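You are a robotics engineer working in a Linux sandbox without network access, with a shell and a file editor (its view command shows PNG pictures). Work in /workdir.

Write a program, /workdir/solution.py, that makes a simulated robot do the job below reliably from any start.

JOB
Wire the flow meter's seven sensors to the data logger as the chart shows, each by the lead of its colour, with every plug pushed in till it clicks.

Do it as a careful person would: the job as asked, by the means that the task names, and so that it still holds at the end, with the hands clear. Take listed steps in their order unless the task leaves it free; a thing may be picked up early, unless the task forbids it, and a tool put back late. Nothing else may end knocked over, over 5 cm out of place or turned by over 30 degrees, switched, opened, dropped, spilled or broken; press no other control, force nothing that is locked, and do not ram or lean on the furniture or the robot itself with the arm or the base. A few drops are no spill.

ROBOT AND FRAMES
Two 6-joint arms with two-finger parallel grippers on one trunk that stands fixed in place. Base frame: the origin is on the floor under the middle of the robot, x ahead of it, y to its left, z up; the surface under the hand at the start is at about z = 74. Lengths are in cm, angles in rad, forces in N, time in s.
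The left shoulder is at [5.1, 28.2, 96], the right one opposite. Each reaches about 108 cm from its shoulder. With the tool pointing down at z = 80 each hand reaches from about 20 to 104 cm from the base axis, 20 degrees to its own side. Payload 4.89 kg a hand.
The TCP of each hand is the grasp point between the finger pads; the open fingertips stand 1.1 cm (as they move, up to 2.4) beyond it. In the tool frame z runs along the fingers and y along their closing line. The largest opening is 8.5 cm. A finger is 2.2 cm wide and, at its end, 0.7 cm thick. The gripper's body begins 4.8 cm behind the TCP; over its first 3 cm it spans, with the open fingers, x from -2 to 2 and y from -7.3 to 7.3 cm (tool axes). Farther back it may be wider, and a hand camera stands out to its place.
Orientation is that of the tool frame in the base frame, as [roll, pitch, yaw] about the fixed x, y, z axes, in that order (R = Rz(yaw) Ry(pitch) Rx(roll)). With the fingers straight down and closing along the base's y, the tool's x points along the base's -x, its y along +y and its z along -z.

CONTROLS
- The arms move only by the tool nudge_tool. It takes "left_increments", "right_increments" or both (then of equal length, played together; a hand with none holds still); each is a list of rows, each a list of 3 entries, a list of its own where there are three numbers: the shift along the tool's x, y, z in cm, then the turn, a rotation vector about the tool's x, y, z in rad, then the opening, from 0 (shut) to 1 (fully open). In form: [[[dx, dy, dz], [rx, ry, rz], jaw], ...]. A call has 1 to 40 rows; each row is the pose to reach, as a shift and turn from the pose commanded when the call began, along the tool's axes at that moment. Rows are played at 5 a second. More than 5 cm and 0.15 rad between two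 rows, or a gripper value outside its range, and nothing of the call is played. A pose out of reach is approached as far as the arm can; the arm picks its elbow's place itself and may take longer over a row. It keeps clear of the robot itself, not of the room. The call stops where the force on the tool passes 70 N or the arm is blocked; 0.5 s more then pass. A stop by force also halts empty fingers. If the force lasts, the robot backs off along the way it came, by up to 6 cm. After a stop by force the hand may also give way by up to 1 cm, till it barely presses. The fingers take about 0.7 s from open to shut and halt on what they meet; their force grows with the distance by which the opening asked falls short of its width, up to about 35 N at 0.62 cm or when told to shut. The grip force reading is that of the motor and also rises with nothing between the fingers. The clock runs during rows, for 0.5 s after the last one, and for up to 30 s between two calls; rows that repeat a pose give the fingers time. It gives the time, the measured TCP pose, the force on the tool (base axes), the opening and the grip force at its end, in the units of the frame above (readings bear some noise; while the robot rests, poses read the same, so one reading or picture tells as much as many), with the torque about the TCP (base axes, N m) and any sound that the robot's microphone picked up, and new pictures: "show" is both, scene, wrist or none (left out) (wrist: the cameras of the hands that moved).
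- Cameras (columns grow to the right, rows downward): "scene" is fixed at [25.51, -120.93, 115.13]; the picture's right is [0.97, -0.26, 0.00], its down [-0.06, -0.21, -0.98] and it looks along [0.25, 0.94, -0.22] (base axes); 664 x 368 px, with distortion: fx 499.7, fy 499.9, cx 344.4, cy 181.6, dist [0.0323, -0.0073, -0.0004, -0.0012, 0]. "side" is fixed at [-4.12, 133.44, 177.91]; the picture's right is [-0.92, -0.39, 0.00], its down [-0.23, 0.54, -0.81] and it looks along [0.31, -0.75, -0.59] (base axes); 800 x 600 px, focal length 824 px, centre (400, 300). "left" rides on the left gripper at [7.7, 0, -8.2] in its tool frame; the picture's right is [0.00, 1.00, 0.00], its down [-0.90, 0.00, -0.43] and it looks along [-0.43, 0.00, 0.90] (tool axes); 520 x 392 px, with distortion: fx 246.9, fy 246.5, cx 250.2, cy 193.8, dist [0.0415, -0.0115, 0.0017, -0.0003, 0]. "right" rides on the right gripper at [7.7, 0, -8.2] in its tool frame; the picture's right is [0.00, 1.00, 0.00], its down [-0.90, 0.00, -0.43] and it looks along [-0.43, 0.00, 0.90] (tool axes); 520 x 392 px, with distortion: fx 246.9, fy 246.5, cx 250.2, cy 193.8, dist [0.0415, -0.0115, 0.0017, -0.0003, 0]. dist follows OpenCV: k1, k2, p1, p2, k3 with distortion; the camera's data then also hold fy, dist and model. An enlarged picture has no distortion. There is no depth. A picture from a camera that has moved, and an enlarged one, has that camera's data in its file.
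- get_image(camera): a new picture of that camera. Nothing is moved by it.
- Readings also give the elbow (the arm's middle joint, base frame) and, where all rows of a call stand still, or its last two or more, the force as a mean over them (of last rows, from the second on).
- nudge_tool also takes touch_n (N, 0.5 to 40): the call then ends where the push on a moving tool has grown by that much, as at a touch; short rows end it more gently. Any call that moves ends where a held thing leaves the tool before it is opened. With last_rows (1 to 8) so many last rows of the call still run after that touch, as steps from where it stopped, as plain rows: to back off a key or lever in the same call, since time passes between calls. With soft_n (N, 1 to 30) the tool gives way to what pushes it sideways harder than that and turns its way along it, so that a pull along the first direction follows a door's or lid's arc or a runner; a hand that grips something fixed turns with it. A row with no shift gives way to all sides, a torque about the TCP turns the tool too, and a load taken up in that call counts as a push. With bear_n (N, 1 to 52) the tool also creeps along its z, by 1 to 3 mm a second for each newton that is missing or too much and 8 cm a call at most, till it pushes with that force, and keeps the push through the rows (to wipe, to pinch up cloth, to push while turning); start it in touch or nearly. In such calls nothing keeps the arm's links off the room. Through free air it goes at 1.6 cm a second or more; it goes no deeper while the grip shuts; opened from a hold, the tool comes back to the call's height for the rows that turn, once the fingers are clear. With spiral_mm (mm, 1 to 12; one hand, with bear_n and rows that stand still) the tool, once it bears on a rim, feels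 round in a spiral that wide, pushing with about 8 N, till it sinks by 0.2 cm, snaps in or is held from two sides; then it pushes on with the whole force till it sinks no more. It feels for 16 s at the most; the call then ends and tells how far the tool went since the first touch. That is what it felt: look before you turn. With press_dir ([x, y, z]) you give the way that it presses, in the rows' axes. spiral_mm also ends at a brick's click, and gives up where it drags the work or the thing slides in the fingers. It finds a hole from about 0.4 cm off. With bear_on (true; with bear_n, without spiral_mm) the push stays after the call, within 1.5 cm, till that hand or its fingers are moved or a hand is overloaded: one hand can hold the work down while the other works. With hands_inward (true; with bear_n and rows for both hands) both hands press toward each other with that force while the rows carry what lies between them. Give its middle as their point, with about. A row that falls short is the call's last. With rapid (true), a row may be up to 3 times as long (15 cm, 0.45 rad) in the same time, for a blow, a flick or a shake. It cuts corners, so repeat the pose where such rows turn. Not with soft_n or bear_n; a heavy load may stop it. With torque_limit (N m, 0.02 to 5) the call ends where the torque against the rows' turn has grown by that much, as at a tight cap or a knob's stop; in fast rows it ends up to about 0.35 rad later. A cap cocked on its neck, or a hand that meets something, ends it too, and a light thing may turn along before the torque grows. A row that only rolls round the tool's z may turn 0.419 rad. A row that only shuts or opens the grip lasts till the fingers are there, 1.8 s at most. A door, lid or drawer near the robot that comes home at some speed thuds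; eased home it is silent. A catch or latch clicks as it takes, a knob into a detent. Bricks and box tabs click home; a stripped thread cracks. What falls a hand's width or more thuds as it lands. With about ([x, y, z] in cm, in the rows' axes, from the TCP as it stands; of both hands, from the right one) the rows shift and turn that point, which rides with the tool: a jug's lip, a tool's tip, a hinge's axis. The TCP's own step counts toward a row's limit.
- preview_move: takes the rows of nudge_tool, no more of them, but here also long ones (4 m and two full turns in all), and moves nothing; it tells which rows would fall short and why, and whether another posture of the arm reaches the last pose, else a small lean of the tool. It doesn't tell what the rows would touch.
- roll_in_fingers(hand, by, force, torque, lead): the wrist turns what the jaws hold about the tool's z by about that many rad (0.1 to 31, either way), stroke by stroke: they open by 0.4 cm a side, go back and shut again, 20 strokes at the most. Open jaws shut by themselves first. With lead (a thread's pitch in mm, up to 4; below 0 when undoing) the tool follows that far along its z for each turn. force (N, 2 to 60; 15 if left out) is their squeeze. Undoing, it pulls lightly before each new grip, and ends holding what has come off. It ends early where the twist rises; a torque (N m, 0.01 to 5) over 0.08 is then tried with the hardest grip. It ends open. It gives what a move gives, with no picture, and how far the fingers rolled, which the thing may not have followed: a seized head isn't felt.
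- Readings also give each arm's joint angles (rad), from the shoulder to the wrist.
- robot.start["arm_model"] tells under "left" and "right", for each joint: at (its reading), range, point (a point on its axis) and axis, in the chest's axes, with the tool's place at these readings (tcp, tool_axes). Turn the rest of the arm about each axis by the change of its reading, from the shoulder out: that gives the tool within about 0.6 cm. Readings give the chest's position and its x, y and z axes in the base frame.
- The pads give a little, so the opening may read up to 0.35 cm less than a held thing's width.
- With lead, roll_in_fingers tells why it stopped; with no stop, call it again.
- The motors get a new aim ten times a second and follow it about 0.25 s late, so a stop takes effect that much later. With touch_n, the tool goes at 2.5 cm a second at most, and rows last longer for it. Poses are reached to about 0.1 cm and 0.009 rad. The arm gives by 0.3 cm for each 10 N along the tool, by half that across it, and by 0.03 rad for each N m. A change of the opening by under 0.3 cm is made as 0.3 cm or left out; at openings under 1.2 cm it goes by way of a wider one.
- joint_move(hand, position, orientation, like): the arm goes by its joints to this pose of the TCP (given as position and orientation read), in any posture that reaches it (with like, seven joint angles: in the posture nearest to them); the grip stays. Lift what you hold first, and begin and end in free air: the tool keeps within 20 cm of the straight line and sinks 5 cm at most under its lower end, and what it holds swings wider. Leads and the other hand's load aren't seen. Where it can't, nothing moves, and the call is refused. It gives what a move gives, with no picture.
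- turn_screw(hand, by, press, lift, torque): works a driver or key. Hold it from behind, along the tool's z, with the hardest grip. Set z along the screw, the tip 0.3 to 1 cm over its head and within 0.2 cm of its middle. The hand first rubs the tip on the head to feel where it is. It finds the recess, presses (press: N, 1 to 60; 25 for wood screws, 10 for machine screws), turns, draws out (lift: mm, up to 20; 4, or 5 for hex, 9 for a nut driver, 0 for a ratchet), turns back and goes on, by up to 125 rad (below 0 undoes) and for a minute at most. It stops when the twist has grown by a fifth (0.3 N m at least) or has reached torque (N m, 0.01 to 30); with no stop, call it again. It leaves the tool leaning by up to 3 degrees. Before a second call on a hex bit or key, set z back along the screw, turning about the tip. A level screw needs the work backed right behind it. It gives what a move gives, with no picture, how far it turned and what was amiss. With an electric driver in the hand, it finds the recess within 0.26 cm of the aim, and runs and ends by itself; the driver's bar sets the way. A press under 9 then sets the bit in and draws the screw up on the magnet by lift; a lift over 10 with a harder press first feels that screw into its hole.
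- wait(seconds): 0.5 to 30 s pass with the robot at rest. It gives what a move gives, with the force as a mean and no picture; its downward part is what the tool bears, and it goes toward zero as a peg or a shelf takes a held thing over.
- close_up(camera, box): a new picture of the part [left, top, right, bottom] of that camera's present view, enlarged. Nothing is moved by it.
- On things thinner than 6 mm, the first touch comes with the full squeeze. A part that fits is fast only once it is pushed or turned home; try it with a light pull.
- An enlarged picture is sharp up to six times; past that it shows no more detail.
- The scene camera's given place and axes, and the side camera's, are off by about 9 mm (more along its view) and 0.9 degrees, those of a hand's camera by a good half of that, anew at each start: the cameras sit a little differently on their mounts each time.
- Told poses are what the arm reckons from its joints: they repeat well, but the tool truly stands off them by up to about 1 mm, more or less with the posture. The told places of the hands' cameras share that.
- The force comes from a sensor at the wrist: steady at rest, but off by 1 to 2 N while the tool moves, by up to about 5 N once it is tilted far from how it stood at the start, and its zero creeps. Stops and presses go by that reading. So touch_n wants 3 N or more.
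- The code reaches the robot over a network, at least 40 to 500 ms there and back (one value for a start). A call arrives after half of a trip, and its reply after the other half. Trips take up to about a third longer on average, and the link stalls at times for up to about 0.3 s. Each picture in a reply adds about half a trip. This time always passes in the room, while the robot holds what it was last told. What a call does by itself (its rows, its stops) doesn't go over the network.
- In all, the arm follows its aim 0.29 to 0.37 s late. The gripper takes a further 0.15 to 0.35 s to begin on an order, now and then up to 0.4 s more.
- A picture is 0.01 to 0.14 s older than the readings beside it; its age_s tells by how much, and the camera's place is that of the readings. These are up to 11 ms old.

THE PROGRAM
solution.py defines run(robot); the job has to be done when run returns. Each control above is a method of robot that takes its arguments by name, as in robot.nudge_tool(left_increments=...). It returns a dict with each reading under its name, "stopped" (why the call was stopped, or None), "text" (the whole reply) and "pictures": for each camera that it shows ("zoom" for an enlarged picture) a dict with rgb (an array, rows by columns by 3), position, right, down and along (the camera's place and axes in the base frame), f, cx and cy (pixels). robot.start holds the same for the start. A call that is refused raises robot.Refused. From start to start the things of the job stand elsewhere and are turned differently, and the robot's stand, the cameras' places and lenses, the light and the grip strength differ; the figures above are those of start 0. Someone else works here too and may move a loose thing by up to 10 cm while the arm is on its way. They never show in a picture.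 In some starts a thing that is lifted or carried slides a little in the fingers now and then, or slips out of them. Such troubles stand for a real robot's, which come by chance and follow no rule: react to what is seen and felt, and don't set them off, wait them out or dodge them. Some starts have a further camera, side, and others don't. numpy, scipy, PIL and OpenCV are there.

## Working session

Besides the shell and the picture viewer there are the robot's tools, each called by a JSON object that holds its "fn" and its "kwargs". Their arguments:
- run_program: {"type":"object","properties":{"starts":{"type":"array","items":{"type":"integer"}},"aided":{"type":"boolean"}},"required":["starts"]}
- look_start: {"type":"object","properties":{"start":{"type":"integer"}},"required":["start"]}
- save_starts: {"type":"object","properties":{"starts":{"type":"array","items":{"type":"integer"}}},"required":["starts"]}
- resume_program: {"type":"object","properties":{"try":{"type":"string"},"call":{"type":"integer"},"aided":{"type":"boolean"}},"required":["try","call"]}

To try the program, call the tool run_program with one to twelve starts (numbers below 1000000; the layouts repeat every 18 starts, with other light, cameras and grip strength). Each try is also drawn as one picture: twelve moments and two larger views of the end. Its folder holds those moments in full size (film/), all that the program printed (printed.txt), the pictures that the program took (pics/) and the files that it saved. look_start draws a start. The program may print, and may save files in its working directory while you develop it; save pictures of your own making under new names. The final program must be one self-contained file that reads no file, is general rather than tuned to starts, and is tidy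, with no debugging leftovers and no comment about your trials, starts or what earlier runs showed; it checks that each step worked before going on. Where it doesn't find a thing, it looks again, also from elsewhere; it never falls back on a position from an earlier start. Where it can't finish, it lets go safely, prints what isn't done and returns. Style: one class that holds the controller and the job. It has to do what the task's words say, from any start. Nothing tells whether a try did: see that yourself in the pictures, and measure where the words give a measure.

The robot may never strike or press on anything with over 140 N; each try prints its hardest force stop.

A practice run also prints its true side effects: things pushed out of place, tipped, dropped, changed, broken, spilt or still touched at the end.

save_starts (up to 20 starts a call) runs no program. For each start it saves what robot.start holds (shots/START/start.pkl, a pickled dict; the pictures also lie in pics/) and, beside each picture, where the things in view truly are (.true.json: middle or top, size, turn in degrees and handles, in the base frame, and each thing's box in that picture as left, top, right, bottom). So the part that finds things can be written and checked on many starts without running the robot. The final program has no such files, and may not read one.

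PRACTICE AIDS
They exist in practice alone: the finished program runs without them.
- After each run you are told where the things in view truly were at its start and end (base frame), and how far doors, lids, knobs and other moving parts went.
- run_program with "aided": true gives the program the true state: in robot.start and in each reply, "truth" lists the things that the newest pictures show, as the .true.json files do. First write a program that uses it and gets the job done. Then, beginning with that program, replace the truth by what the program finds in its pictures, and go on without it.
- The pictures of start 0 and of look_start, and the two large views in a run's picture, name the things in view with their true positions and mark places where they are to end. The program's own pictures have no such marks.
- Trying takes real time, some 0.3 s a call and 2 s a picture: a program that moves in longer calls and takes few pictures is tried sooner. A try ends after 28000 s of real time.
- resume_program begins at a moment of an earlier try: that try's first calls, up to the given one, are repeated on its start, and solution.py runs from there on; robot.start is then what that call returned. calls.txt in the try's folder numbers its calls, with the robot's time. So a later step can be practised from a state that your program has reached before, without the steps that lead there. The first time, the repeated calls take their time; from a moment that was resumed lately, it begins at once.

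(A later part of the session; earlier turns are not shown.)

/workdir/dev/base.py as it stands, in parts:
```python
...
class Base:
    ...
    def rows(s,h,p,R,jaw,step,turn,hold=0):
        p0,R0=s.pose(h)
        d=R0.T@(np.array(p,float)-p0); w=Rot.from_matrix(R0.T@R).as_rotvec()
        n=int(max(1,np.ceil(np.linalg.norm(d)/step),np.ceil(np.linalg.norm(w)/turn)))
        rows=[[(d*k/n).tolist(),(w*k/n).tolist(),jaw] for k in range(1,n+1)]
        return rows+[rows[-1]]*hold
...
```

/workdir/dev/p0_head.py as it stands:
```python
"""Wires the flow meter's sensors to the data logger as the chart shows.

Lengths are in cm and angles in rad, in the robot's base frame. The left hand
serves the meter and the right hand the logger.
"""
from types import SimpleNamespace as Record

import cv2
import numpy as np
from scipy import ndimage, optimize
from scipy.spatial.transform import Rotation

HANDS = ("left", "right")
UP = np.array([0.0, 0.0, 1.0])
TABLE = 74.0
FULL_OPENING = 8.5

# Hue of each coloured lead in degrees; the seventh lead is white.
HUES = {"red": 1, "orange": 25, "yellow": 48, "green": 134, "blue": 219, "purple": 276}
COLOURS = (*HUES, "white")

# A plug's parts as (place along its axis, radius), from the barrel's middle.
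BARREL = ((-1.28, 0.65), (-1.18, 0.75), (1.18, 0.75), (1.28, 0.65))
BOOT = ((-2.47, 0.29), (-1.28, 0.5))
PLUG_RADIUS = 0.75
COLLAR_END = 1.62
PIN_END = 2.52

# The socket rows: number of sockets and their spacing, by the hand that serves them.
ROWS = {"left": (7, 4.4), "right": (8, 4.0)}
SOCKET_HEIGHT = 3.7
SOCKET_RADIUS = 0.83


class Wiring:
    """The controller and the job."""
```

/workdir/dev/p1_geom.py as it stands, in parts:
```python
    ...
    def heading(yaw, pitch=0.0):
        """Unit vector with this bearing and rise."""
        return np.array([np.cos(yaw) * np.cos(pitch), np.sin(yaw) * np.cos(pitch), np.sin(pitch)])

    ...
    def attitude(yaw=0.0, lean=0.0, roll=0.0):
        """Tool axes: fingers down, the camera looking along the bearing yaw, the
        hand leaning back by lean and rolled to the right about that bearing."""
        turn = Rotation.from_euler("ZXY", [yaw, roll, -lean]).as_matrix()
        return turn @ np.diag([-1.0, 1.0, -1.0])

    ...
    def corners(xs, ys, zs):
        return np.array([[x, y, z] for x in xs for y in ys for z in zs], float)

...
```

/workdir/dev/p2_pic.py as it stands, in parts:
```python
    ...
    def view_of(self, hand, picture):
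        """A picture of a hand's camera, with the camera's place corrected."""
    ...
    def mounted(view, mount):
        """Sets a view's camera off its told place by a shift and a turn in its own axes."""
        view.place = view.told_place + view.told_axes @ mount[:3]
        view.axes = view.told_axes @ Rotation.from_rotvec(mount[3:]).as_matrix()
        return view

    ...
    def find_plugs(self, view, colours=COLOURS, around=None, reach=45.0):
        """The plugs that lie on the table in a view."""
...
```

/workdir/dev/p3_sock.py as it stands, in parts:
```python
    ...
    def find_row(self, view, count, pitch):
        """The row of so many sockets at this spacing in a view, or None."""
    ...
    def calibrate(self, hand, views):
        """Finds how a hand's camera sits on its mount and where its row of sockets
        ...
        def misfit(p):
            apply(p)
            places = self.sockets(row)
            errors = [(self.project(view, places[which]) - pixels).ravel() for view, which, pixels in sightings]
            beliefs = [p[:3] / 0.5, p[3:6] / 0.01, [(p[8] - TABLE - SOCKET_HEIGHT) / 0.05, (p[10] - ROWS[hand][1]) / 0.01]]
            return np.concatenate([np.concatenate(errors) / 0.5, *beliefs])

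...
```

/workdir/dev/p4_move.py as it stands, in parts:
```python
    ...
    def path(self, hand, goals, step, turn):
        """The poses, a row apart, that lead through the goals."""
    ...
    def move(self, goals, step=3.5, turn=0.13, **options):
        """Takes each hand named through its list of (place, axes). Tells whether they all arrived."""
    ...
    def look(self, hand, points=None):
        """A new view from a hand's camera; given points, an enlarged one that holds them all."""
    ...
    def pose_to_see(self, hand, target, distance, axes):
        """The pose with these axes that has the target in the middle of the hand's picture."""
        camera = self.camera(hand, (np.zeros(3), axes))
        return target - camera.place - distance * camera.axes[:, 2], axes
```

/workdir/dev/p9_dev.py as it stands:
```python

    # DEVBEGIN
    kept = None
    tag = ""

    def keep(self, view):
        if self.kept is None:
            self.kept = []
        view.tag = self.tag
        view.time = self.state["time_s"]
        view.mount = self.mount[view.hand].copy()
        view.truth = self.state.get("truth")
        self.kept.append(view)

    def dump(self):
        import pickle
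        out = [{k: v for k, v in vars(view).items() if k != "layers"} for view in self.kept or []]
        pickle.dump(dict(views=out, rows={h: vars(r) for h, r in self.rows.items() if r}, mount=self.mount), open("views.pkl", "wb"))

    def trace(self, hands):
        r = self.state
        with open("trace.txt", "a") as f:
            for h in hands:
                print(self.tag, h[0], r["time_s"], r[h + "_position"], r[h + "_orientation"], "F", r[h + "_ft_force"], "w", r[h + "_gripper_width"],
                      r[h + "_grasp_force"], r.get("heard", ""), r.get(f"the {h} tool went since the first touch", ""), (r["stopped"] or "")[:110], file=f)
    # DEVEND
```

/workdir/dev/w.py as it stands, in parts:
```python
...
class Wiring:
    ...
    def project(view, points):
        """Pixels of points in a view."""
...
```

```bash
cd /workdir; grep -h " cal \|^cal" runs/005_start14/trace.txt | cut -c1-220; python3 - <<'E'
import json,glob
print(set(tuple(t['size']) for s in range(18) for f in glob.glob(f'shots/{s}/pics/*.true.json') for t in json.load(open(f))['things'] if 'size' in t))
E
cat > dev/load.py <<'E'
import sys,pickle,importlib.util,copy
import numpy as np,cv2
from types import SimpleNamespace as Record
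np.set_printoptions(precision=3,suppress=True,linewidth=200)
def module(path='/workdir/solution.py'):
    spec=importlib.util.spec_from_file_location('sol',path); m=importlib.util.module_from_spec(spec); spec.loader.exec_module(m); return m
def load(run,m=None):
    m=m or module()
    import re
    s=int(re.search(r'start(\d+)',run).group(1))%18
    W=m.Wiring(Record(start=pickle.load(open(f'/workdir/shots/{s}/start.pkl','rb'))))
    D=pickle.load(open(run+'/views.pkl','rb'))
    W.mount=D['mount']; W.rows={h:Record(**r) for h,r in D['rows'].items()}; W.calibrated=True
    V=[Record(layers=None,**v) for v in D['views']]
    for v in V: W.mounted(v,W.mount[v.hand])
    return W,V
def sheet(ims,cols,name='/workdir/dev/show.png',size=(520,392)):
    ims=[cv2.resize(i,size,interpolation=cv2.INTER_AREA) for i in ims]
    while len(ims)%cols: ims.append(ims[0]*0)
    cv2.imwrite(name,np.vstack([np.hstack(ims[i:i+cols]) for i in range(0,len(ims),cols)])[...,::-1])
E
sed -i 's|/ 0.05, (p\[10\] - ROWS\[hand\]\[1\]) / 0.01\]\]|/ 1.0, (p[10] - ROWS[hand][1]) / 0.3]]|' dev/p3_sock.py
cat dev/p0_head.py dev/p1_geom.py dev/p2_pic.py dev/p3_sock.py dev/p4_move.py dev/p9_dev.py dev/x1.py > solution.py
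python3 - <<'E'
import sys; sys.path.insert(0,'dev')
from load import *
for r in ('runs/005_start0','runs/005_start14'):
    W,V=load(r)
    for h in ('left','right'): W.calibrate(h,[v for v in V if v.hand==h and v.tag in('row','cal')])
sheet([v.rgb for v in V if v.hand=='right'],3,size=(416,314))
E
```

```text
cal l 6.7 [41.21, -26.87, 83.83] [-3.131, 0.899, -3.131] F [-1.0, -1.9, -1.3] w 8.52 0.1   
cal r 6.7 [41.83, -64.62, 84.3] [-3.141, 0.883, 3.138] F [0.3, 1.3, 0.8] w 8.52 0.2   
cal l 8.1 [41.31, -26.86, 83.85] [-3.13, 0.896, -3.128] F [0.0, -1.4, -1.6] w 8.52 0.1   stopped in row 2 (left hand): the arm was blocked (arm near the other arm); the commanded pose is now the meas
cal r 8.1 [41.91, -64.63, 84.29] [-3.14, 0.88, -3.142] F [0.3, 1.1, 0.8] w 8.52 0.1   stopped in row 2 (left hand): the arm was blocked (arm near the other arm); the commanded pose is now the meas
cal l 10.6 [46.97, -23.49, 88.7] [3.14, 0.351, 2.59] F [-1.0, -1.1, -0.5] w 8.52 0.1   
cal r 10.6 [47.31, -61.37, 88.79] [-3.141, 0.352, 2.581] F [0.6, 0.5, 0.0] w 8.52 0.1   
{(1.5, 1.5, 5.0)}
calib left [-0.166  0.036 -0.902  0.013  0.002 -0.002 67.568 22.919 77.588 -0.001  4.506] 0.04257839757693205 [7, 7, 6, 6]
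calib right [ -0.341   0.124  -0.308   0.01   -0.004   0.008  67.439 -14.491  77.496   0.002   3.905] 0.04417730732654945 [8, 8, 7, 6]
calib left [  0.069   0.073   0.131   0.004  -0.006   0.     52.583 -26.971  77.605   0.001   4.517] 0.1128068277969021 [7, 7, 7, 6]
calib right [  0.285  -0.321   0.239  -0.001  -0.002  -0.003  52.553 -64.556  77.668  -0.005   3.905] 0.06967258499783213 [8, 8, 8, 7]
```

View /workdir/dev/show.png

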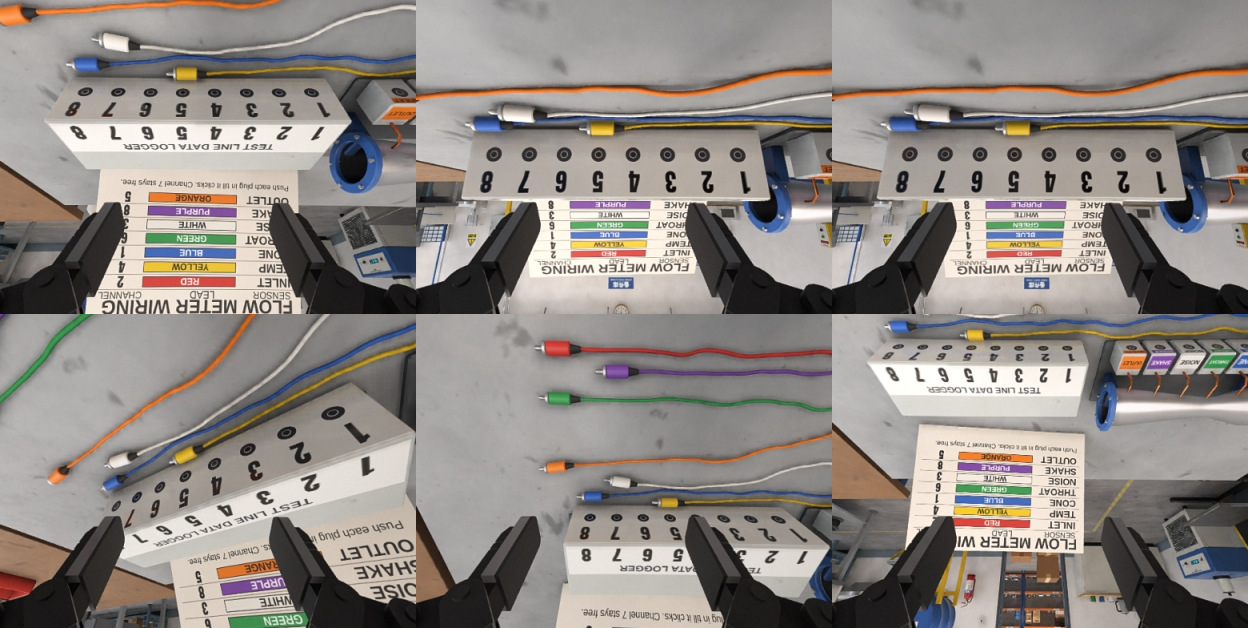

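```bash
cd /workdir; sed -i 's/"left": (7, 4.4), "right": (8, 4.0)/"left": (7, 4.5), "right": (8, 3.9)/; s/^SOCKET_HEIGHT = 3.7/SOCKET_HEIGHT = 3.6/' dev/p0_head.py
sed -i 's|/ 1.0, (p\[10\] - ROWS\[hand\]\[1\]) / 0.3\]\]|/ 0.05, (p[10] - ROWS[hand][1]) / 0.01]]|; /print("calib"/s/print(.*/self.note("calib", hand, p.round(3), error, [len(w) for _, w, _ in sightings])  # DEV/' dev/p3_sock.py
python3 - <<'E'
s=open('/workdir/dev/p9_dev.py').read()
s=s.replace("    def trace(",'''    def note(self, *words):
        with open("trace.txt", "a") as f, np.printoptions(precision=2, suppress=True, linewidth=250, legacy="1.25"):
            print("#", self.state["time_s"], *words, file=f)

    def trace(''')
open('/workdir/dev/p9_dev.py','w').write(s)
E
cat > dev/x1.py <<'E'

    def park(self, hand):
        side = 1 if hand == "left" else -1
        return self.move({hand: [(np.array([38, 72 * side, 108]), self.attitude(0.5 * side))]}, step=4.8)

    def survey(self):
        self.first_view = {hand: self.view_of(hand, self.state["pictures"][hand]) for hand in HANDS}
        plugs = [p for view in self.first_view.values() for p in self.find_plugs(view)]
        middle = np.median([p.middle - 32 * self.heading(p.yaw) for p in plugs], 0)
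        side = {"left": 1, "right": -1}
        ok = []
        for h, other in (HANDS[::-1], HANDS):
            self.tag = "row"
            ok.append(self.park(other))
            ok.append(self.move({h: [(np.array([middle[0] - 1, middle[1] + 20 * side[h], 95]), self.attitude(0, 0.5))]}))
            views = [self.look(h)]
            row = self.rows[h] = self.find_row(views[0], *ROWS[h])
            if row is None:
                print("no row", h)
                continue
            self.tag = "cal"
            for yaw, lean in ((0.6, 0.35), (0, 0.9), (-0.6, 0.35)):
                ok.append(self.move({h: [self.pose_to_see(h, row.middle, 23, self.attitude(row.yaw + yaw, lean))]}))
                views.append(self.look(h))
            ok.append(self.calibrate(h, views))
            self.tag = "plugs"
            ok.append(self.move({h: [(np.array([row.middle[0] - 9, row.middle[1] + 10 * side[h], 91]), self.attitude(0, 0.0))]}))
            self.look(h)
            if h == "right":
                self.tag = "chart"
                ok.append(self.move({h: [(row.middle + [0, 8, 28], self.attitude(0, 0.88))]}))
                self.look(h)
                self.look(h, row.middle + self.corners((22,), (-22, 38), (0, 26)))
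        print("".join("+" if o else "-" for o in ok))


def run(robot):
    job = Wiring(robot)
    try:
        job.survey()
    finally:
        job.dump()
E
cat dev/p0_head.py dev/p1_geom.py dev/p2_pic.py dev/p3_sock.py dev/p4_move.py dev/p9_dev.py dev/x1.py > solution.py
```

```text
(no output)
```

{"fn": "run_program", "kwargs": {"starts": [1,3,5,8,9,10,11,13,14,16,17]}}

```text
start 1: the program ran to its end; ended at 35 s after 25 calls; force stops 0; side effects: none; picture: runs/006_start1/film.png
truly, at the start (base frame, cm): red lead middle [39.0, -20.4, 74.2]; red plug middle [40.2, 11.5, 74.7], turned 180.0 degrees; red plug middle [39.9, -52.1, 74.7], turned 5.0 degrees; yellow lead middle [61.1, 1.2, 74.2]; yellow plug middle [60.0, 33.2, 74.7], turned -175.0 degrees; yellow plug middle [61.7, -30.7, 74.7], turned 2.0 degrees; blue lead middle [60.0, -7.5, 74.2]; blue plug middle [58.7, 24.5, 74.7], turned -177.0 degrees; blue plug middle [60.8, -39.4, 74.7], turned 1.0 degrees; green lead middle [48.1, -7.3, 74.2]; green plug middle [47.7, 24.7, 74.7], turned -179.0 degrees; green plug middle [48.5, -39.3, 74.7], turned 0.0 degrees; white lead middle [55.4, -1.4, 74.2]; white plug middle [55.3, 30.6, 74.7], turned -180.0 degrees; white plug middle [55.5, -33.4, 74.7], turned 0.0 degrees; purple lead middle [42.3, -12.6, 74.2]
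truly, at the end (base frame, cm): red lead middle [39.0, -20.4, 74.2]; red plug middle [40.2, 11.5, 74.7], turned 180.0 degrees; red plug middle [39.9, -52.1, 74.7], turned 5.0 degrees; yellow lead middle [61.1, 1.2, 74.2]; yellow plug middle [60.0, 33.2, 74.7], turned -175.0 degrees; yellow plug middle [61.7, -30.7, 74.7], turned 2.0 degrees; blue lead middle [60.0, -7.5, 74.2]; blue plug middle [58.7, 24.5, 74.7], turned -177.0 degrees; blue plug middle [60.8, -39.4, 74.7], turned 1.0 degrees; green lead middle [48.1, -7.3, 74.2]; green plug middle [47.7, 24.7, 74.7], turned -179.0 degrees; green plug middle [48.5, -39.3, 74.7], turned 0.0 degrees; white lead middle [55.4, -1.4, 74.2]; white plug middle [55.3, 30.6, 74.7], turned -180.0 degrees; white plug middle [55.5, -33.4, 74.7], turned 0.0 degrees; purple lead middle [42.3, -12.6, 74.2]
+++++++++++++++

start 3: the program ran to its end; ended at 40 s after 25 calls; force stops 0; side effects: none; picture: runs/006_start3/film.png
truly, at the start (base frame, cm): red lead middle [61.9, -1.7, 74.2]; red plug middle [62.5, 30.3, 74.7], turned 179.0 degrees; red plug middle [61.3, -33.7, 74.7], turned -1.0 degrees; yellow lead middle [75.4, 14.3, 74.3]; yellow plug middle [69.1, 45.5, 74.7], turned -168.0 degrees; yellow plug middle [81.6, -16.5, 74.7], turned -7.0 degrees; blue lead middle [79.3, 0.6, 74.2]; blue plug middle [79.5, 32.3, 74.7], turned 172.0 degrees; blue plug middle [80.5, -30.9, 74.7], turned 13.0 degrees; green lead middle [68.7, 6.6, 74.2]; green plug middle [68.1, 38.5, 74.7], turned -179.0 degrees; green plug middle [69.4, -25.4, 74.7], turned 1.0 degrees; white lead middle [76.4, 6.6, 74.3]; white plug middle [77.3, 38.5, 74.7], turned 178.0 degrees; white plug middle [76.4, -25.2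, 74.7], turned -1.0 degrees; purple lead middle [64.2, 8.4, 74.2]
truly, at the end (base frame, cm): red lead middle [61.9, -1.7, 74.2]; red plug middle [62.5, 30.3, 74.7], turned 179.0 degrees; red plug middle [61.3, -33.7, 74.7], turned -1.0 degrees; yellow lead middle [75.4, 14.3, 74.3]; yellow plug middle [69.1, 45.5, 74.7], turned -168.0 degrees; yellow plug middle [81.6, -16.5, 74.7], turned -7.0 degrees; blue lead middle [79.3, 0.6, 74.2]; blue plug middle [79.5, 32.3, 74.7], turned 172.0 degrees; blue plug middle [80.5, -30.9, 74.7], turned 13.0 degrees; green lead middle [68.7, 6.6, 74.2]; green plug middle [68.1, 38.5, 74.7], turned -179.0 degrees; green plug middle [69.4, -25.4, 74.7], turned 1.0 degrees; white lead middle [76.4, 6.6, 74.3]; white plug middle [77.3, 38.5, 74.7], turned 178.0 degrees; white plug middle [76.4, -25.2, 74.7], turned -1.0 degrees; purple lead middle [64.2, 8.4, 74.2]
+++++++++++++++

start 5: the program ran to its end; ended at 35 s after 25 calls; force stops 0; side effects: none; picture: runs/006_start5/film.png
truly, at the start (base frame, cm): red lead middle [56.6, -8.6, 74.2]; red plug middle [55.0, 23.2, 74.7], turned -168.0 degrees; red plug middle [56.1, -40.6, 74.7], turned -1.0 degrees; yellow lead middle [63.7, 4.7, 74.2]; yellow plug middle [63.4, 36.6, 74.7], turned -179.0 degrees; yellow plug middle [64.1, -27.3, 74.7], turned 0.0 degrees; blue lead middle [74.2, -7.7, 74.2]; blue plug middle [72.9, 24.3, 74.7], turned -178.0 degrees; blue plug middle [75.6, -39.6, 74.7], turned 2.0 degrees; green lead middle [62.1, -4.7, 74.2]; green plug middle [62.1, 27.3, 74.7], turned 180.0 degrees; green plug middle [62.0, -36.7, 74.7], turned -1.0 degrees; white lead middle [70.4, 2.1, 74.2]; white plug middle [70.6,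 34.1, 74.7], turned 179.0 degrees; white plug middle [70.1, -29.9, 74.7], turned -1.0 degrees; purple lead middle [58.1, -1.8, 74.2]
truly, at the end (base frame, cm): red lead middle [56.6, -8.6, 74.2]; red plug middle [55.0, 23.2, 74.7], turned -168.0 degrees; red plug middle [56.1, -40.6, 74.7], turned -1.0 degrees; yellow lead middle [63.7, 4.7, 74.2]; yellow plug middle [63.4, 36.6, 74.7], turned -179.0 degrees; yellow plug middle [64.1, -27.3, 74.7], turned 0.0 degrees; blue lead middle [74.2, -7.7, 74.2]; blue plug middle [72.9, 24.3, 74.7], turned -178.0 degrees; blue plug middle [75.6, -39.6, 74.7], turned 2.0 degrees; green lead middle [62.1, -4.7, 74.2]; green plug middle [62.1, 27.3, 74.7], turned 180.0 degrees; green plug middle [62.0, -36.7, 74.7], turned -1.0 degrees; white lead middle [70.4, 2.1, 74.2]; white plug middle [70.6, 34.1, 74.7], turned 179.0 degrees; white plug middle [70.1, -29.9, 74.7], turned -1.0 degrees; purple lead middle [58.1, -1.8, 74.2]
+++++++++++++++

start 8: the program ran to its end; ended at 45 s after 25 calls; force stops 0; side effects: none; picture: runs/006_start8/film.png
truly, at the start (base frame, cm): red lead middle [49.9, -15.7, 74.2]; red plug middle [46.3, 16.0, 74.7], turned -174.0 degrees; red plug middle [52.6, -47.5, 74.7], turned 5.0 degrees; yellow lead middle [54.5, -2.0, 74.2]; yellow plug middle [54.6, 30.0, 74.7], turned -180.0 degrees; yellow plug middle [54.6, -33.9, 74.7], turned 0.0 degrees; blue lead middle [61.8, -15.9, 74.3]; blue plug middle [66.3, 15.2, 74.7], turned 154.0 degrees; blue plug middle [60.3, -47.8, 74.7], turned -4.0 degrees; green lead middle [50.2, -12.9, 74.4]; green plug middle [51.5, 18.0, 74.7], turned -167.0 degrees; green plug middle [48.3, -43.8, 74.7], turned 12.0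 degrees; white lead middle [64.7, -4.3, 74.2]; white plug middle [62.5, 27.1, 74.7], turned 168.0 degrees; white plug middle [66.2, -36.1, 74.7], turned 3.0 degrees; purple lead middle [51.5, 0.8, 74.4]
truly, at the end (base frame, cm): red lead middle [49.9, -15.7, 74.2]; red plug middle [46.3, 16.0, 74.7], turned -174.0 degrees; red plug middle [52.6, -47.5, 74.7], turned 5.0 degrees; yellow lead middle [54.5, -2.0, 74.2]; yellow plug middle [54.6, 30.0, 74.7], turned -180.0 degrees; yellow plug middle [54.6, -33.9, 74.7], turned 0.0 degrees; blue lead middle [61.8, -15.9, 74.3]; blue plug middle [66.3, 15.2, 74.7], turned 154.0 degrees; blue plug middle [60.3, -47.8, 74.7], turned -4.0 degrees; green lead middle [50.2, -12.9, 74.4]; green plug middle [51.5, 18.0, 74.7], turned -167.0 degrees; green plug middle [48.3, -43.8, 74.7], turned 12.0 degrees; white lead middle [64.7, -4.3, 74.2]; white plug middle [62.5, 27.1, 74.7], turned 168.0 degrees; white plug middle [66.2, -36.1, 74.7], turned 3.0 degrees; purple lead middle [51.5, 0.8, 74.4]
+++++++++++++++

start 9: the program ran to its end; ended at 42 s after 25 calls; force stops 0; side effects: none; picture: runs/006_start9/film.png
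truly, at the start (base frame, cm): red lead middle [51.8, -11.7, 74.2]; red plug middle [50.2, 20.2, 74.7], turned -177.0 degrees; red plug middle [53.4, -43.7, 74.7], turned 3.0 degrees; yellow lead middle [60.3, 2.7, 74.2]; yellow plug middle [61.7, 34.6, 74.7], turned 177.0 degrees; yellow plug middle [59.0, -29.3, 74.7], turned -3.0 degrees; blue lead middle [68.9, -10.6, 74.4]; blue plug middle [67.9, 19.8, 74.7], turned 161.0 degrees; blue plug middle [70.0, -41.8, 74.7], turned 0.0 degrees; green lead middle [58.0, -10.8, 74.2]; green plug middle [58.1, 21.2, 74.7], turned 180.0 degrees; green plug middle [57.9, -42.8, 74.7], turned 0.0 degrees; white lead middle [71.2, -1.8, 74.2]; white plug middle [68.9, 30.0, 74.7], turned -179.0 degrees; white plug middle [71.3, -33.7, 74.7], turned 1.0 degrees; purple lead middle [54.8, -0.8, 74.2]
truly, at the end (base frame, cm): red lead middle [51.8, -11.7, 74.2]; red plug middle [50.2, 20.2, 74.7], turned -177.0 degrees; red plug middle [53.4, -43.7, 74.7], turned 3.0 degrees; yellow lead middle [60.3, 2.7, 74.2]; yellow plug middle [61.7, 34.6, 74.7], turned 177.0 degrees; yellow plug middle [59.0, -29.3, 74.7], turned -3.0 degrees; blue lead middle [68.9, -10.6, 74.4]; blue plug middle [67.9, 19.8, 74.7], turned 161.0 degrees; blue plug middle [70.0, -41.8, 74.7], turned 0.0 degrees; green lead middle [58.0, -10.8, 74.2]; green plug middle [58.1, 21.2, 74.7], turned 180.0 degrees; green plug middle [57.9, -42.8, 74.7], turned 0.0 degrees; white lead middle [71.2, -1.8, 74.2]; white plug middle [68.9, 30.0, 74.7], turned -179.0 degrees; white plug middle [71.3, -33.7, 74.7], turned 1.0 degrees; purple lead middle [54.8, -0.8, 74.2]
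+++++++++++++++

start 10: the program ran to its end; ended at 35 s after 25 calls; force stops 0; side effects: none; picture: runs/006_start10/film.png
truly, at the start (base frame, cm): red lead middle [50.8, 7.1, 74.2]; red plug middle [50.2, 39.1, 74.7], turned -179.0 degrees; red plug middle [51.5, -24.8, 74.7], turned 1.0 degrees; yellow lead middle [60.0, 13.8, 74.2]; yellow plug middle [60.4, 45.7, 74.7], turned 180.0 degrees; yellow plug middle [59.8, -18.2, 74.7], turned -1.0 degrees; blue lead middle [69.0, 4.8, 74.3]; blue plug middle [71.3, 36.4, 74.8], turned 159.0 degrees; blue plug middle [69.0, -27.1, 74.7], turned -1.0 degrees; green lead middle [57.4, 4.5, 74.2]; green plug middle [57.1, 36.5, 74.7], turned -180.0 degrees; green plug middle [57.7, -27.4, 74.7], turned 0.0 degrees; white lead middle [70.2, 12.1, 74.3]; white plug middle [69.5, 44.0, 74.7], turned -179.0 degrees; white plug middle [70.8, -19.8, 74.7], turned -1.0 degrees; purple lead middle [52.8, 14.9, 74.2]
truly, at the end (base frame, cm): red lead middle [50.8, 7.1, 74.2]; red plug middle [50.2, 39.1, 74.7], turned -179.0 degrees; red plug middle [51.5, -24.8, 74.7], turned 1.0 degrees; yellow lead middle [60.0, 13.8, 74.2]; yellow plug middle [60.4, 45.7, 74.7], turned 180.0 degrees; yellow plug middle [59.8, -18.2, 74.7], turned -1.0 degrees; blue lead middle [69.0, 4.8, 74.3]; blue plug middle [71.3, 36.4, 74.8], turned 159.0 degrees; blue plug middle [69.0, -27.1, 74.7], turned -1.0 degrees; green lead middle [57.4, 4.5, 74.2]; green plug middle [57.1, 36.5, 74.7], turned -180.0 degrees; green plug middle [57.7, -27.4, 74.7], turned 0.0 degrees; white lead middle [70.2, 12.1, 74.3]; white plug middle [69.5, 44.0, 74.7], turned -179.0 degrees; white plug middle [70.8, -19.8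, 74.7], turned -1.0 degrees; purple lead middle [52.8, 14.9, 74.2]
+++++++++++++++

start 11: the program ran to its end; ended at 41 s after 25 calls; force stops 0; side effects: none; picture: runs/006_start11/film.png
truly, at the start (base frame, cm): red lead middle [65.6, 0.3, 74.2]; red plug middle [65.2, 32.3, 74.7], turned -179.0 degrees; red plug middle [65.9, -31.7, 74.7], turned 1.0 degrees; yellow lead middle [84.5, 13.8, 74.2]; yellow plug middle [81.9, 45.5, 74.7], turned -177.0 degrees; yellow plug middle [86.3, -17.9, 74.7], turned 4.0 degrees; blue lead middle [83.1, 1.0, 74.3]; blue plug middle [85.5, 32.7, 74.7], turned 173.0 degrees; blue plug middle [84.0, -30.9, 74.7], turned -1.0 degrees; green lead middle [74.1, -5.8, 74.2]; green plug middle [72.0, 26.2, 74.7], turned -176.0 degrees; green plug middle [76.3, -37.7, 74.7], turned 4.0 degrees; white lead middle [80.8, 7.0, 74.2]; white plug middle [80.8, 39.0, 74.7], turned 180.0 degrees; white plug middle [80.8, -25.0, 74.7], turned 0.0 degrees; purple lead middle [69.3, 11.1, 74.2]
truly, at the end (base frame, cm): red lead middle [65.6, 0.3, 74.2]; red plug middle [65.2, 32.3, 74.7], turned -179.0 degrees; red plug middle [65.9, -31.7, 74.7], turned 1.0 degrees; yellow lead middle [84.5, 13.8, 74.2]; yellow plug middle [81.9, 45.5, 74.7], turned -177.0 degrees; yellow plug middle [86.3, -17.9, 74.7], turned 4.0 degrees; blue lead middle [83.1, 1.0, 74.3]; blue plug middle [85.5, 32.7, 74.7], turned 173.0 degrees; blue plug middle [84.0, -30.9, 74.7], turned -1.0 degrees; green lead middle [74.1, -5.8, 74.2]; green plug middle [72.0, 26.2, 74.7], turned -176.0 degrees; green plug middle [76.3, -37.7, 74.7], turned 4.0 degrees; white lead middle [80.8, 7.0, 74.2]; white plug middle [80.8,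 39.0, 74.7], turned 180.0 degrees; white plug middle [80.8, -25.0, 74.7], turned 0.0 degrees; purple lead middle [69.3, 11.1, 74.2]
+++++++++++++++

start 13: the program ran to its end; ended at 38 s after 25 calls; force stops 0; side effects: none; picture: runs/006_start13/film.png
truly, at the start (base frame, cm): red lead middle [46.8, -17.6, 74.2]; red plug middle [47.1, 14.3, 74.7], turned 179.0 degrees; red plug middle [46.4, -49.6, 74.7], turned -1.0 degrees; yellow lead middle [56.8, -0.5, 74.3]; yellow plug middle [55.8, 31.2, 74.7], turned 178.0 degrees; yellow plug middle [65.9, -30.3, 74.8], turned 26.0 degrees; blue lead middle [64.2, -10.3, 74.2]; blue plug middle [64.6, 21.7, 74.7], turned 179.0 degrees; blue plug middle [63.9, -42.2, 74.7], turned -1.0 degrees; green lead middle [53.2, -17.2, 74.2]; green plug middle [52.3, 14.8, 74.7], turned -178.0 degrees; green plug middle [54.7, -49.1, 74.7], turned 2.0 degrees; white lead middle [61.3, -1.4, 74.2]; white plug middle [62.7, 30.5, 74.7], turned 177.0 degrees; white plug middle [59.8, -33.4, 74.7], turned -3.0 degrees; purple lead middle [48.2, -1.3, 74.2]
truly, at the end (base frame, cm): red lead middle [46.8, -17.6, 74.2]; red plug middle [47.1, 14.3, 74.7], turned 179.0 degrees; red plug middle [46.4, -49.6, 74.7], turned -1.0 degrees; yellow lead middle [56.8, -0.5, 74.3]; yellow plug middle [55.8, 31.2, 74.7], turned 178.0 degrees; yellow plug middle [65.9, -30.3, 74.8], turned 26.0 degrees; blue lead middle [64.2, -10.3, 74.2]; blue plug middle [64.6, 21.7, 74.7], turned 179.0 degrees; blue plug middle [63.9, -42.2, 74.7], turned -1.0 degrees; green lead middle [53.2, -17.2, 74.2]; green plug middle [52.3, 14.8, 74.7], turned -178.0 degrees; green plug middle [54.7, -49.1, 74.7], turned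 2.0 degrees; white lead middle [61.3, -1.4, 74.2]; white plug middle [62.7, 30.5, 74.7], turned 177.0 degrees; white plug middle [59.8, -33.4, 74.7], turned -3.0 degrees; purple lead middle [48.2, -1.3, 74.2]
+++++++++++++++

start 14: the program ran to its end; ended at 39 s after 25 calls; force stops 0; side effects: none; picture: runs/006_start14/film.png
truly, at the start (base frame, cm): red lead middle [31.3, -49.1, 74.2]; red plug middle [31.4, -17.1, 74.7], turned 180.0 degrees; red plug middle [31.1, -81.1, 74.7], turned -1.0 degrees; yellow lead middle [51.7, -34.2, 74.2]; yellow plug middle [51.5, -2.2, 74.7], turned -180.0 degrees; yellow plug middle [51.8, -66.2, 74.7], turned 0.0 degrees; blue lead middle [50.0, -46.1, 74.2]; blue plug middle [49.3, -14.1, 74.7], turned -179.0 degrees; blue plug middle [50.8, -78.0, 74.7], turned 1.0 degrees; green lead middle [37.2, -49.6, 74.2]; green plug middle [38.0, -17.6, 74.7], turned 179.0 degrees; green plug middle [36.4, -81.5, 74.7], turned -2.0 degrees; white lead middle [46.3, -42.3, 74.2]; white plug middle [42.7, -10.8, 74.7], turned -166.0 degrees; white plug middle [48.2, -73.8, 74.7], turned -10.0 degrees; purple lead middle [33.1, -42.5, 74.2]
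truly, at the end (base frame, cm): red lead middle [31.3, -49.1, 74.2]; red plug middle [31.4, -17.1, 74.7], turned 180.0 degrees; red plug middle [31.1, -81.1, 74.7], turned -1.0 degrees; yellow lead middle [51.7, -34.2, 74.2]; yellow plug middle [51.5, -2.2, 74.7], turned -180.0 degrees; yellow plug middle [51.8, -66.2, 74.7], turned 0.0 degrees; blue lead middle [50.0, -46.1, 74.2]; blue plug middle [49.3, -14.1, 74.7], turned -179.0 degrees; blue plug middle [50.8, -78.0, 74.7], turned 1.0 degrees; green lead middle [37.2, -49.6, 74.2]; green plug middle [38.0, -17.6, 74.7], turned 179.0 degrees; green plug middle [36.4, -81.5, 74.7], turned -2.0 degrees; white lead middle [46.3, -42.3, 74.2]; white plug middle [42.7, -10.8, 74.7], turned -166.0 degrees; white plug middle [48.2, -73.8, 74.7], turned -10.0 degrees; purple lead middle [33.1, -42.5, 74.2]
+++++++++++-+++

start 16: the program ran to its end; ended at 41 s after 25 calls; force stops 0; side effects: none; picture: runs/006_start16/film.png
truly, at the start (base frame, cm): red lead middle [61.5, -19.4, 74.2]; red plug middle [62.0, 12.2, 74.7], turned -179.0 degrees; red plug middle [64.7, -50.9, 74.7], turned 2.0 degrees; yellow lead middle [71.0, 1.7, 74.2]; yellow plug middle [71.8, 33.6, 74.7], turned 179.0 degrees; yellow plug middle [70.6, -30.3, 74.7], turned -1.0 degrees; blue lead middle [78.1, -20.2, 74.2]; blue plug middle [81.2, 11.4, 74.7], turned 162.0 degrees; blue plug middle [78.1, -52.2, 74.7], turned 0.0 degrees; green lead middle [66.0, -12.1, 74.2]; green plug middle [67.4, 19.8, 74.7], turned 177.0 degrees; green plug middle [66.0, -44.0, 74.7], turned 7.0 degrees; white lead middle [76.6, -0.7, 74.2]; white plug middle [77.4, 31.3, 74.7], turned 178.0 degrees; white plug middle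 [75.8, -32.7, 74.7], turned -2.0 degrees; purple lead middle [63.3, -2.6, 74.3]
truly, at the end (base frame, cm): red lead middle [61.5, -19.4, 74.2]; red plug middle [62.0, 12.2, 74.7], turned -179.0 degrees; red plug middle [64.7, -50.9, 74.7], turned 2.0 degrees; yellow lead middle [71.0, 1.7, 74.2]; yellow plug middle [71.8, 33.6, 74.7], turned 179.0 degrees; yellow plug middle [70.6, -30.3, 74.7], turned -1.0 degrees; blue lead middle [78.1, -20.2, 74.2]; blue plug middle [81.2, 11.4, 74.7], turned 162.0 degrees; blue plug middle [78.1, -52.2, 74.7], turned 0.0 degrees; green lead middle [66.0, -12.1, 74.2]; green plug middle [67.4, 19.8, 74.7], turned 177.0 degrees; green plug middle [66.0, -44.0, 74.7], turned 7.0 degrees; white lead middle [76.6, -0.7, 74.2]; white plug middle [77.4, 31.3, 74.7], turned 178.0 degrees; white plug middle [75.8, -32.7, 74.7], turned -2.0 degrees; purple lead middle [63.3, -2.6, 74.3]
+++++++++++++++

start 17: the program ran to its end; ended at 38 s after 25 calls; force stops 0; side effects: none; picture: runs/006_start17/film.png
truly, at the start (base frame, cm): red lead middle [54.3, -10.7, 74.2]; red plug middle [52.3, 21.3, 74.7], turned -177.0 degrees; red plug middle [56.3, -42.6, 74.7], turned 3.0 degrees; yellow lead middle [59.4, 3.3, 74.2]; yellow plug middle [58.9, 35.3, 74.7], turned -179.0 degrees; yellow plug middle [60.0, -28.6, 74.7], turned 1.0 degrees; blue lead middle [72.6, -17.4, 74.3]; blue plug middle [67.7, 14.2, 74.7], turned -170.0 degrees; blue plug middle [76.3, -49.2, 74.7], turned 7.0 degrees; green lead middle [69.4, 7.7, 74.2]; green plug middle [70.0, 39.1, 74.7], turned 180.0 degrees; green plug middle [70.0, -23.5, 74.7], turned 10.0 degrees; white lead middle [64.2, 5.0, 74.2]; white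 plug middle [63.0, 37.0, 74.7], turned -178.0 degrees; white plug middle [65.3, -26.9, 74.7], turned 2.0 degrees; purple lead middle [52.0, -1.2, 74.2]
truly, at the end (base frame, cm): red lead middle [54.3, -10.7, 74.2]; red plug middle [52.3, 21.3, 74.7], turned -177.0 degrees; red plug middle [56.3, -42.6, 74.7], turned 3.0 degrees; yellow lead middle [59.4, 3.3, 74.2]; yellow plug middle [58.9, 35.3, 74.7], turned -179.0 degrees; yellow plug middle [60.0, -28.6, 74.7], turned 1.0 degrees; blue lead middle [72.6, -17.4, 74.3]; blue plug middle [67.7, 14.2, 74.7], turned -170.0 degrees; blue plug middle [76.3, -49.2, 74.7], turned 7.0 degrees; green lead middle [69.4, 7.7, 74.2]; green plug middle [70.0, 39.1, 74.7], turned 180.0 degrees; green plug middle [70.0, -23.5, 74.7], turned 10.0 degrees; white lead middle [64.2, 5.0, 74.2]; white plug middle [63.0, 37.0, 74.7], turned -178.0 degrees; purple lead middle [52.0, -1.2, 74.2]; purple plug middle [50.5, 30.7, 74.7], turned -177.0 degrees
+++++++++++++++
```

```bash
cd /workdir; grep -h "stopped" runs/006_*/trace.txt | cut -c1-250; cat > dev/t2.py <<'E'
import sys,json,glob; sys.path.insert(0,'dev')
from load import *
ims=[]
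for s in (1,3,5,8,9,10,11,13,14,16,17):
    W,V=load(f'runs/006_start{s}')
    T={}
    for f in glob.glob(f'shots/{s}/pics/*.true.json'):
        for t in json.load(open(f))['things']:
            if 'plug' in t['name']: T[(t['name'].split()[0],tuple(t['centre']))]=t
    for v in V:
        if v.tag!='plugs': continue
        r=W.rows[v.hand]; P=W.find_plugs(v); E=[]; near=[]
        for p in P:
            c=[p.middle-np.array(k[1]) for k in T if k[0]==p.colour and np.linalg.norm(p.middle-np.array(k[1]))<1.5]
            E+=c
        for k in T:
            d=r.middle[0]-k[1][0]; y=k[1][1]-r.middle[1]
            if d<6.5 and abs(y)<20: near.append(f'{k[0]} d={d:.1f} y={y:.0f}')
        print(s,v.hand[0],r.middle.round(2),round(r.yaw,3),len(P),'err',np.mean(E,0)[:2].round(2),np.std(E,0)[:2].round(2),near)
        if s in(3,10,13,17): ims.append(v.rgb[40:300])
sheet(ims,2,size=(780,390))
E
python3 dev/t2.py
```

```text
1 r [ 62.59 -24.54  77.59] -0.002 7 err [0.05 0.19] [0.02 0.05] ['yellow d=0.9 y=-6', 'blue d=1.8 y=-15']
1 l [62.5  13.03 77.59] 0.003 6 err [-0.03 -0.12] [0.08 0.13] ['blue d=3.8 y=11']
3 r [ 82.47 -14.5   77.58] -0.001 7 err [0.05 0.31] [0.09 0.12] ['yellow d=0.9 y=-2', 'blue d=2.0 y=-16', 'white d=6.1 y=-11']
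3 l [82.43 23.02 77.58] -0.0 8 err [-0.01 -0.17] [0.07 0.04] ['blue d=2.9 y=9', 'white d=5.1 y=15']
5 r [ 77.48 -19.48  77.57] -0.001 8 err [-0.04  0.24] [0.03 0.03] []
5 l [77.56 18.11 77.61] 0.002 6 err [-0.07 -0.15] [0.27 0.09] ['blue d=4.7 y=6']
8 r [ 67.53 -24.39  77.62] 0.005 7 err [0.08 0.31] [0.02 0.03] ['white d=1.3 y=-12']
8 l [67.5 13.  77.6] 0.0 7 err [ 0.09 -0.21] [0.05 0.02] ['blue d=1.2 y=2', 'white d=5.0 y=14']
9 r [ 72.56 -24.38  77.6 ] -0.001 8 err [0.12 0.41] [0.03 0.03] ['blue d=2.6 y=-17', 'white d=1.3 y=-9']
9 l [72.38 13.11 77.59] -0.002 9 err [-0.14 -0.09] [0.21 0.09] ['blue d=4.5 y=7', 'white d=3.5 y=17']
10 r [72.54 -9.47 77.59] 0.003 8 err [0.02 0.22] [0.04 0.03] ['blue d=3.5 y=-18', 'white d=1.7 y=-10']
10 l [72.46 28.08 77.55] -0.001 8 err [-0.09 -0.11] [0.02 0.06] ['blue d=1.2 y=8', 'white d=3.0 y=16']
11 r [ 87.46 -14.43  77.62] -0.002 8 err [0.   0.39] [0.1  0.09] ['yellow d=1.2 y=-3', 'blue d=3.5 y=-16']
11 l [87.48 22.97 77.57] 0.0 7 err [-0.05 -0.27] [0.13 0.05] ['blue d=2.0 y=10']
13 r [ 67.39 -24.49  77.58] 0.001 8 err [-0.09  0.18] [0.07 0.02] ['yellow d=1.5 y=-6', 'blue d=3.5 y=-18']
13 l [67.48 13.04 77.59] 0.003 7 err [ 0.02 -0.21] [0.06 0.05] ['blue d=2.9 y=9', 'white d=4.8 y=17']
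14 r [ 52.52 -64.56  77.59] -0.003 9 err [-0.02  0.14] [0.06 0.07] ['yellow d=0.7 y=-2', 'blue d=1.7 y=-13', 'white d=4.3 y=-9']
14 l [ 52.55 -26.95  77.61] -0.002 7 err [ 0.05 -0.18] [0.01 0.02] ['blue d=3.2 y=13']
16 r [ 82.5  -24.37  77.58] -0.001 7 err [-0.02  0.38] [0.05 0.05] []
16 l [82.47 13.06 77.57] -0.001 5 err [-0.02 -0.19] [0.04 0.06] ['blue d=1.3 y=-2', 'white d=5.1 y=18']
17 r [ 72.48 -19.37  77.61] 0.004 7 err [0.   0.33] [0.07 0.04] ['green d=2.5 y=-4']
17 l [72.48 18.07 77.59] 0.001 5 err [ 0.03 -0.17] [0.06 0.06] ['blue d=4.8 y=-4']
```

View /workdir/dev/show.png

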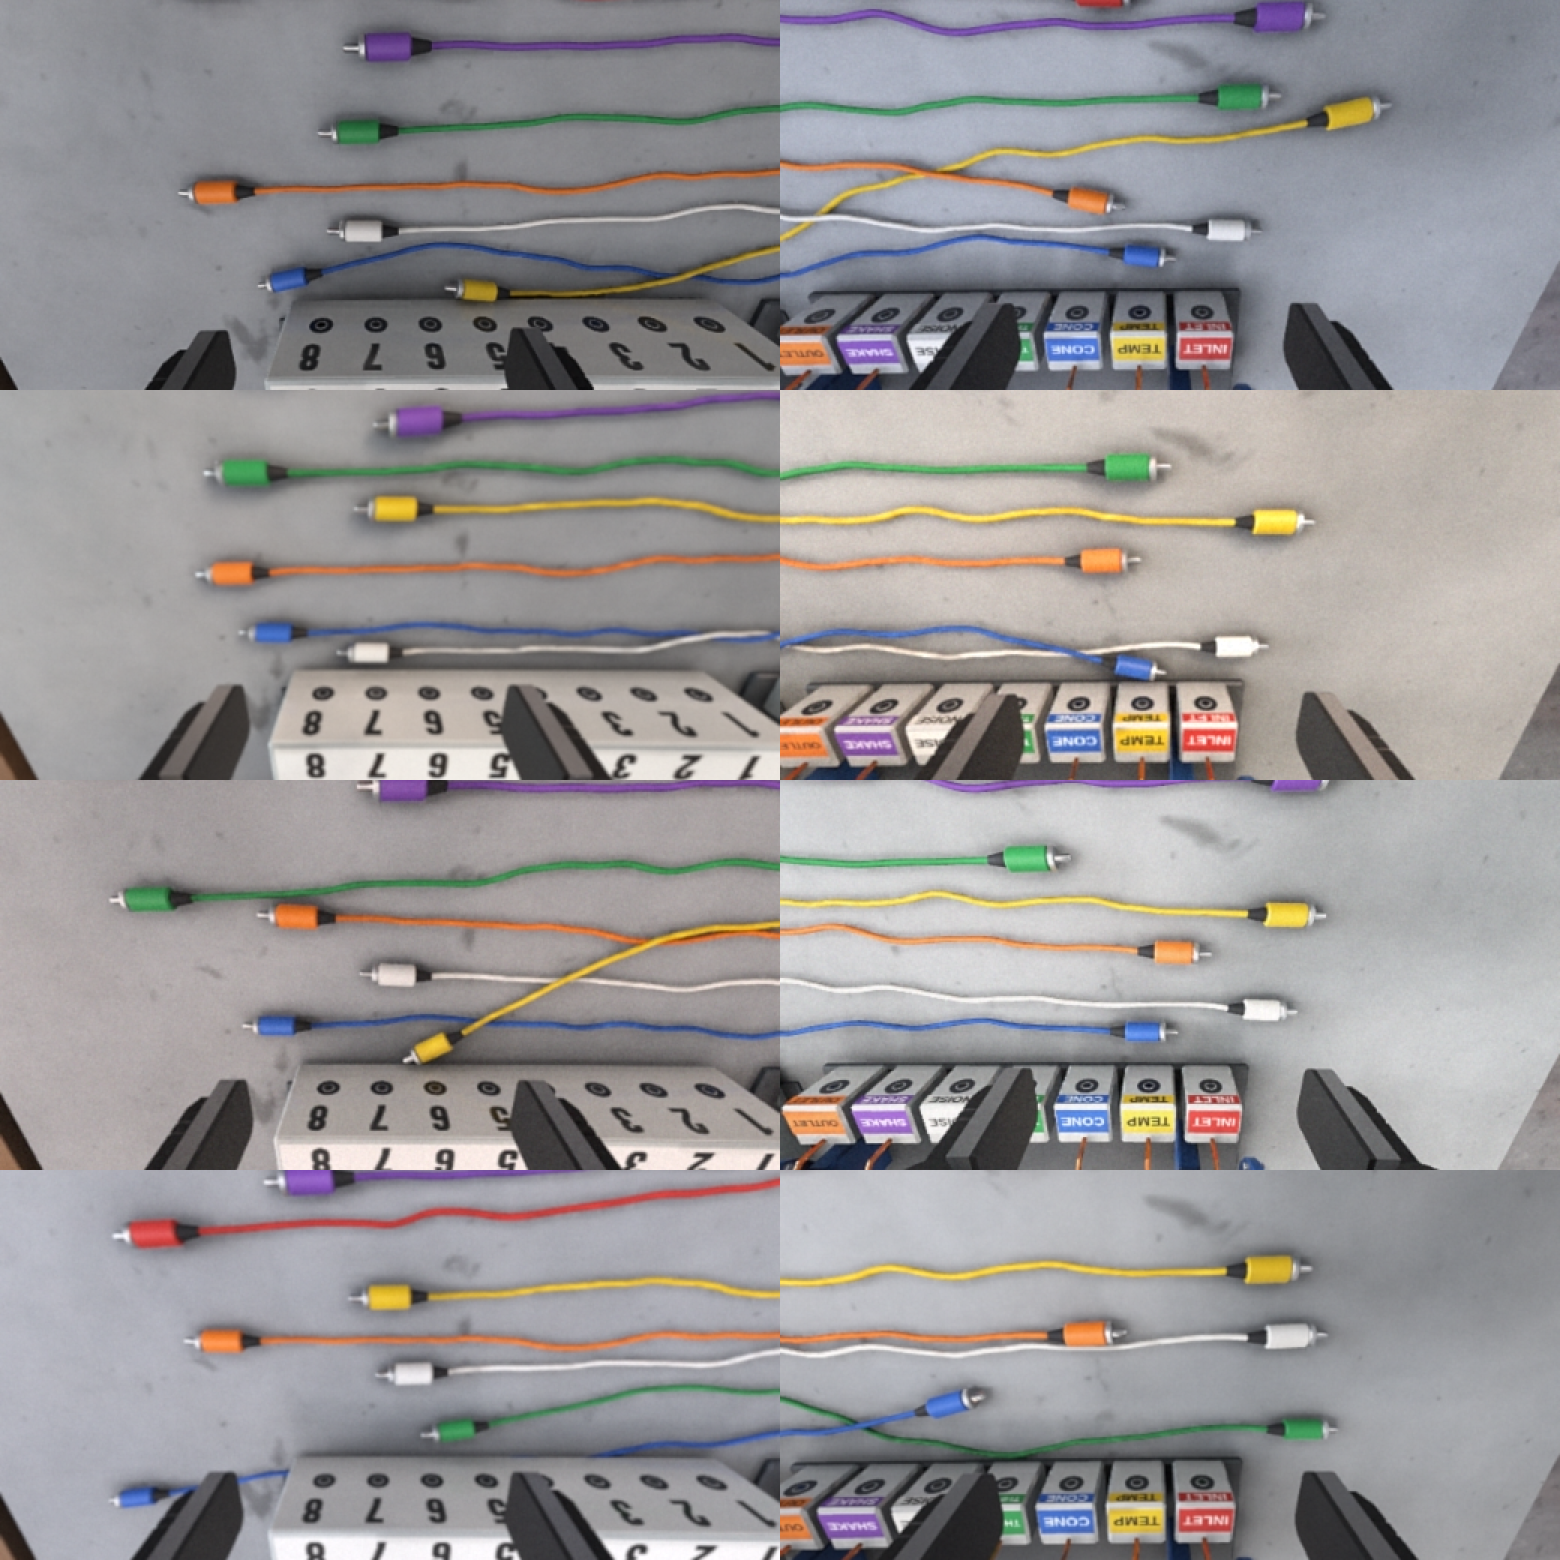

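```bash
cd /workdir; cat > dev/t3.py <<'E'
import sys,json,glob; sys.path.insert(0,'dev')
from load import *
W,V=load('runs/006_start5')
X,Y,Z=np.eye(3)
def box(im,v,o,xs,ys,zs,c):
    P=o+W.corners(xs,ys,zs); 
    for i in range(8):
        for j in range(i):
            if bin(i^j).count('1')==1:
                q=W.project(v,np.linspace(P[i],P[j],12))*2+0.5
                cv2.polylines(im,[np.int32(q*16)],False,c,1,cv2.LINE_AA,4)
ims=[]
for v in [V[1],V[2],V[8],V[10]]:
    im=cv2.resize(v.rgb,None,fx=2,fy=2,interpolation=cv2.INTER_CUBIC)
    o=W.rows[v.hand].middle*[1,1,0]+[0,0,74]
    if v.hand=='right': box(im,v,o,(0,8),(-16,16),(0.4,8.4),(255,0,255))
    else:
        box(im,v,o,(0,3.4),(-15.3,15.3),(0.4,6.1),(255,0,255)); box(im,v,o,(-0.3,13),(-16,16),(0,0.4),(0,255,255)); box(im,v,o,(4,13),(-16,16),(2.5,11.5),(0,255,0))
    ims.append(im[130:650,70:970])
sheet(ims,2,size=(900,520))
E
python3 dev/t3.py
```

```text
(no output)
```

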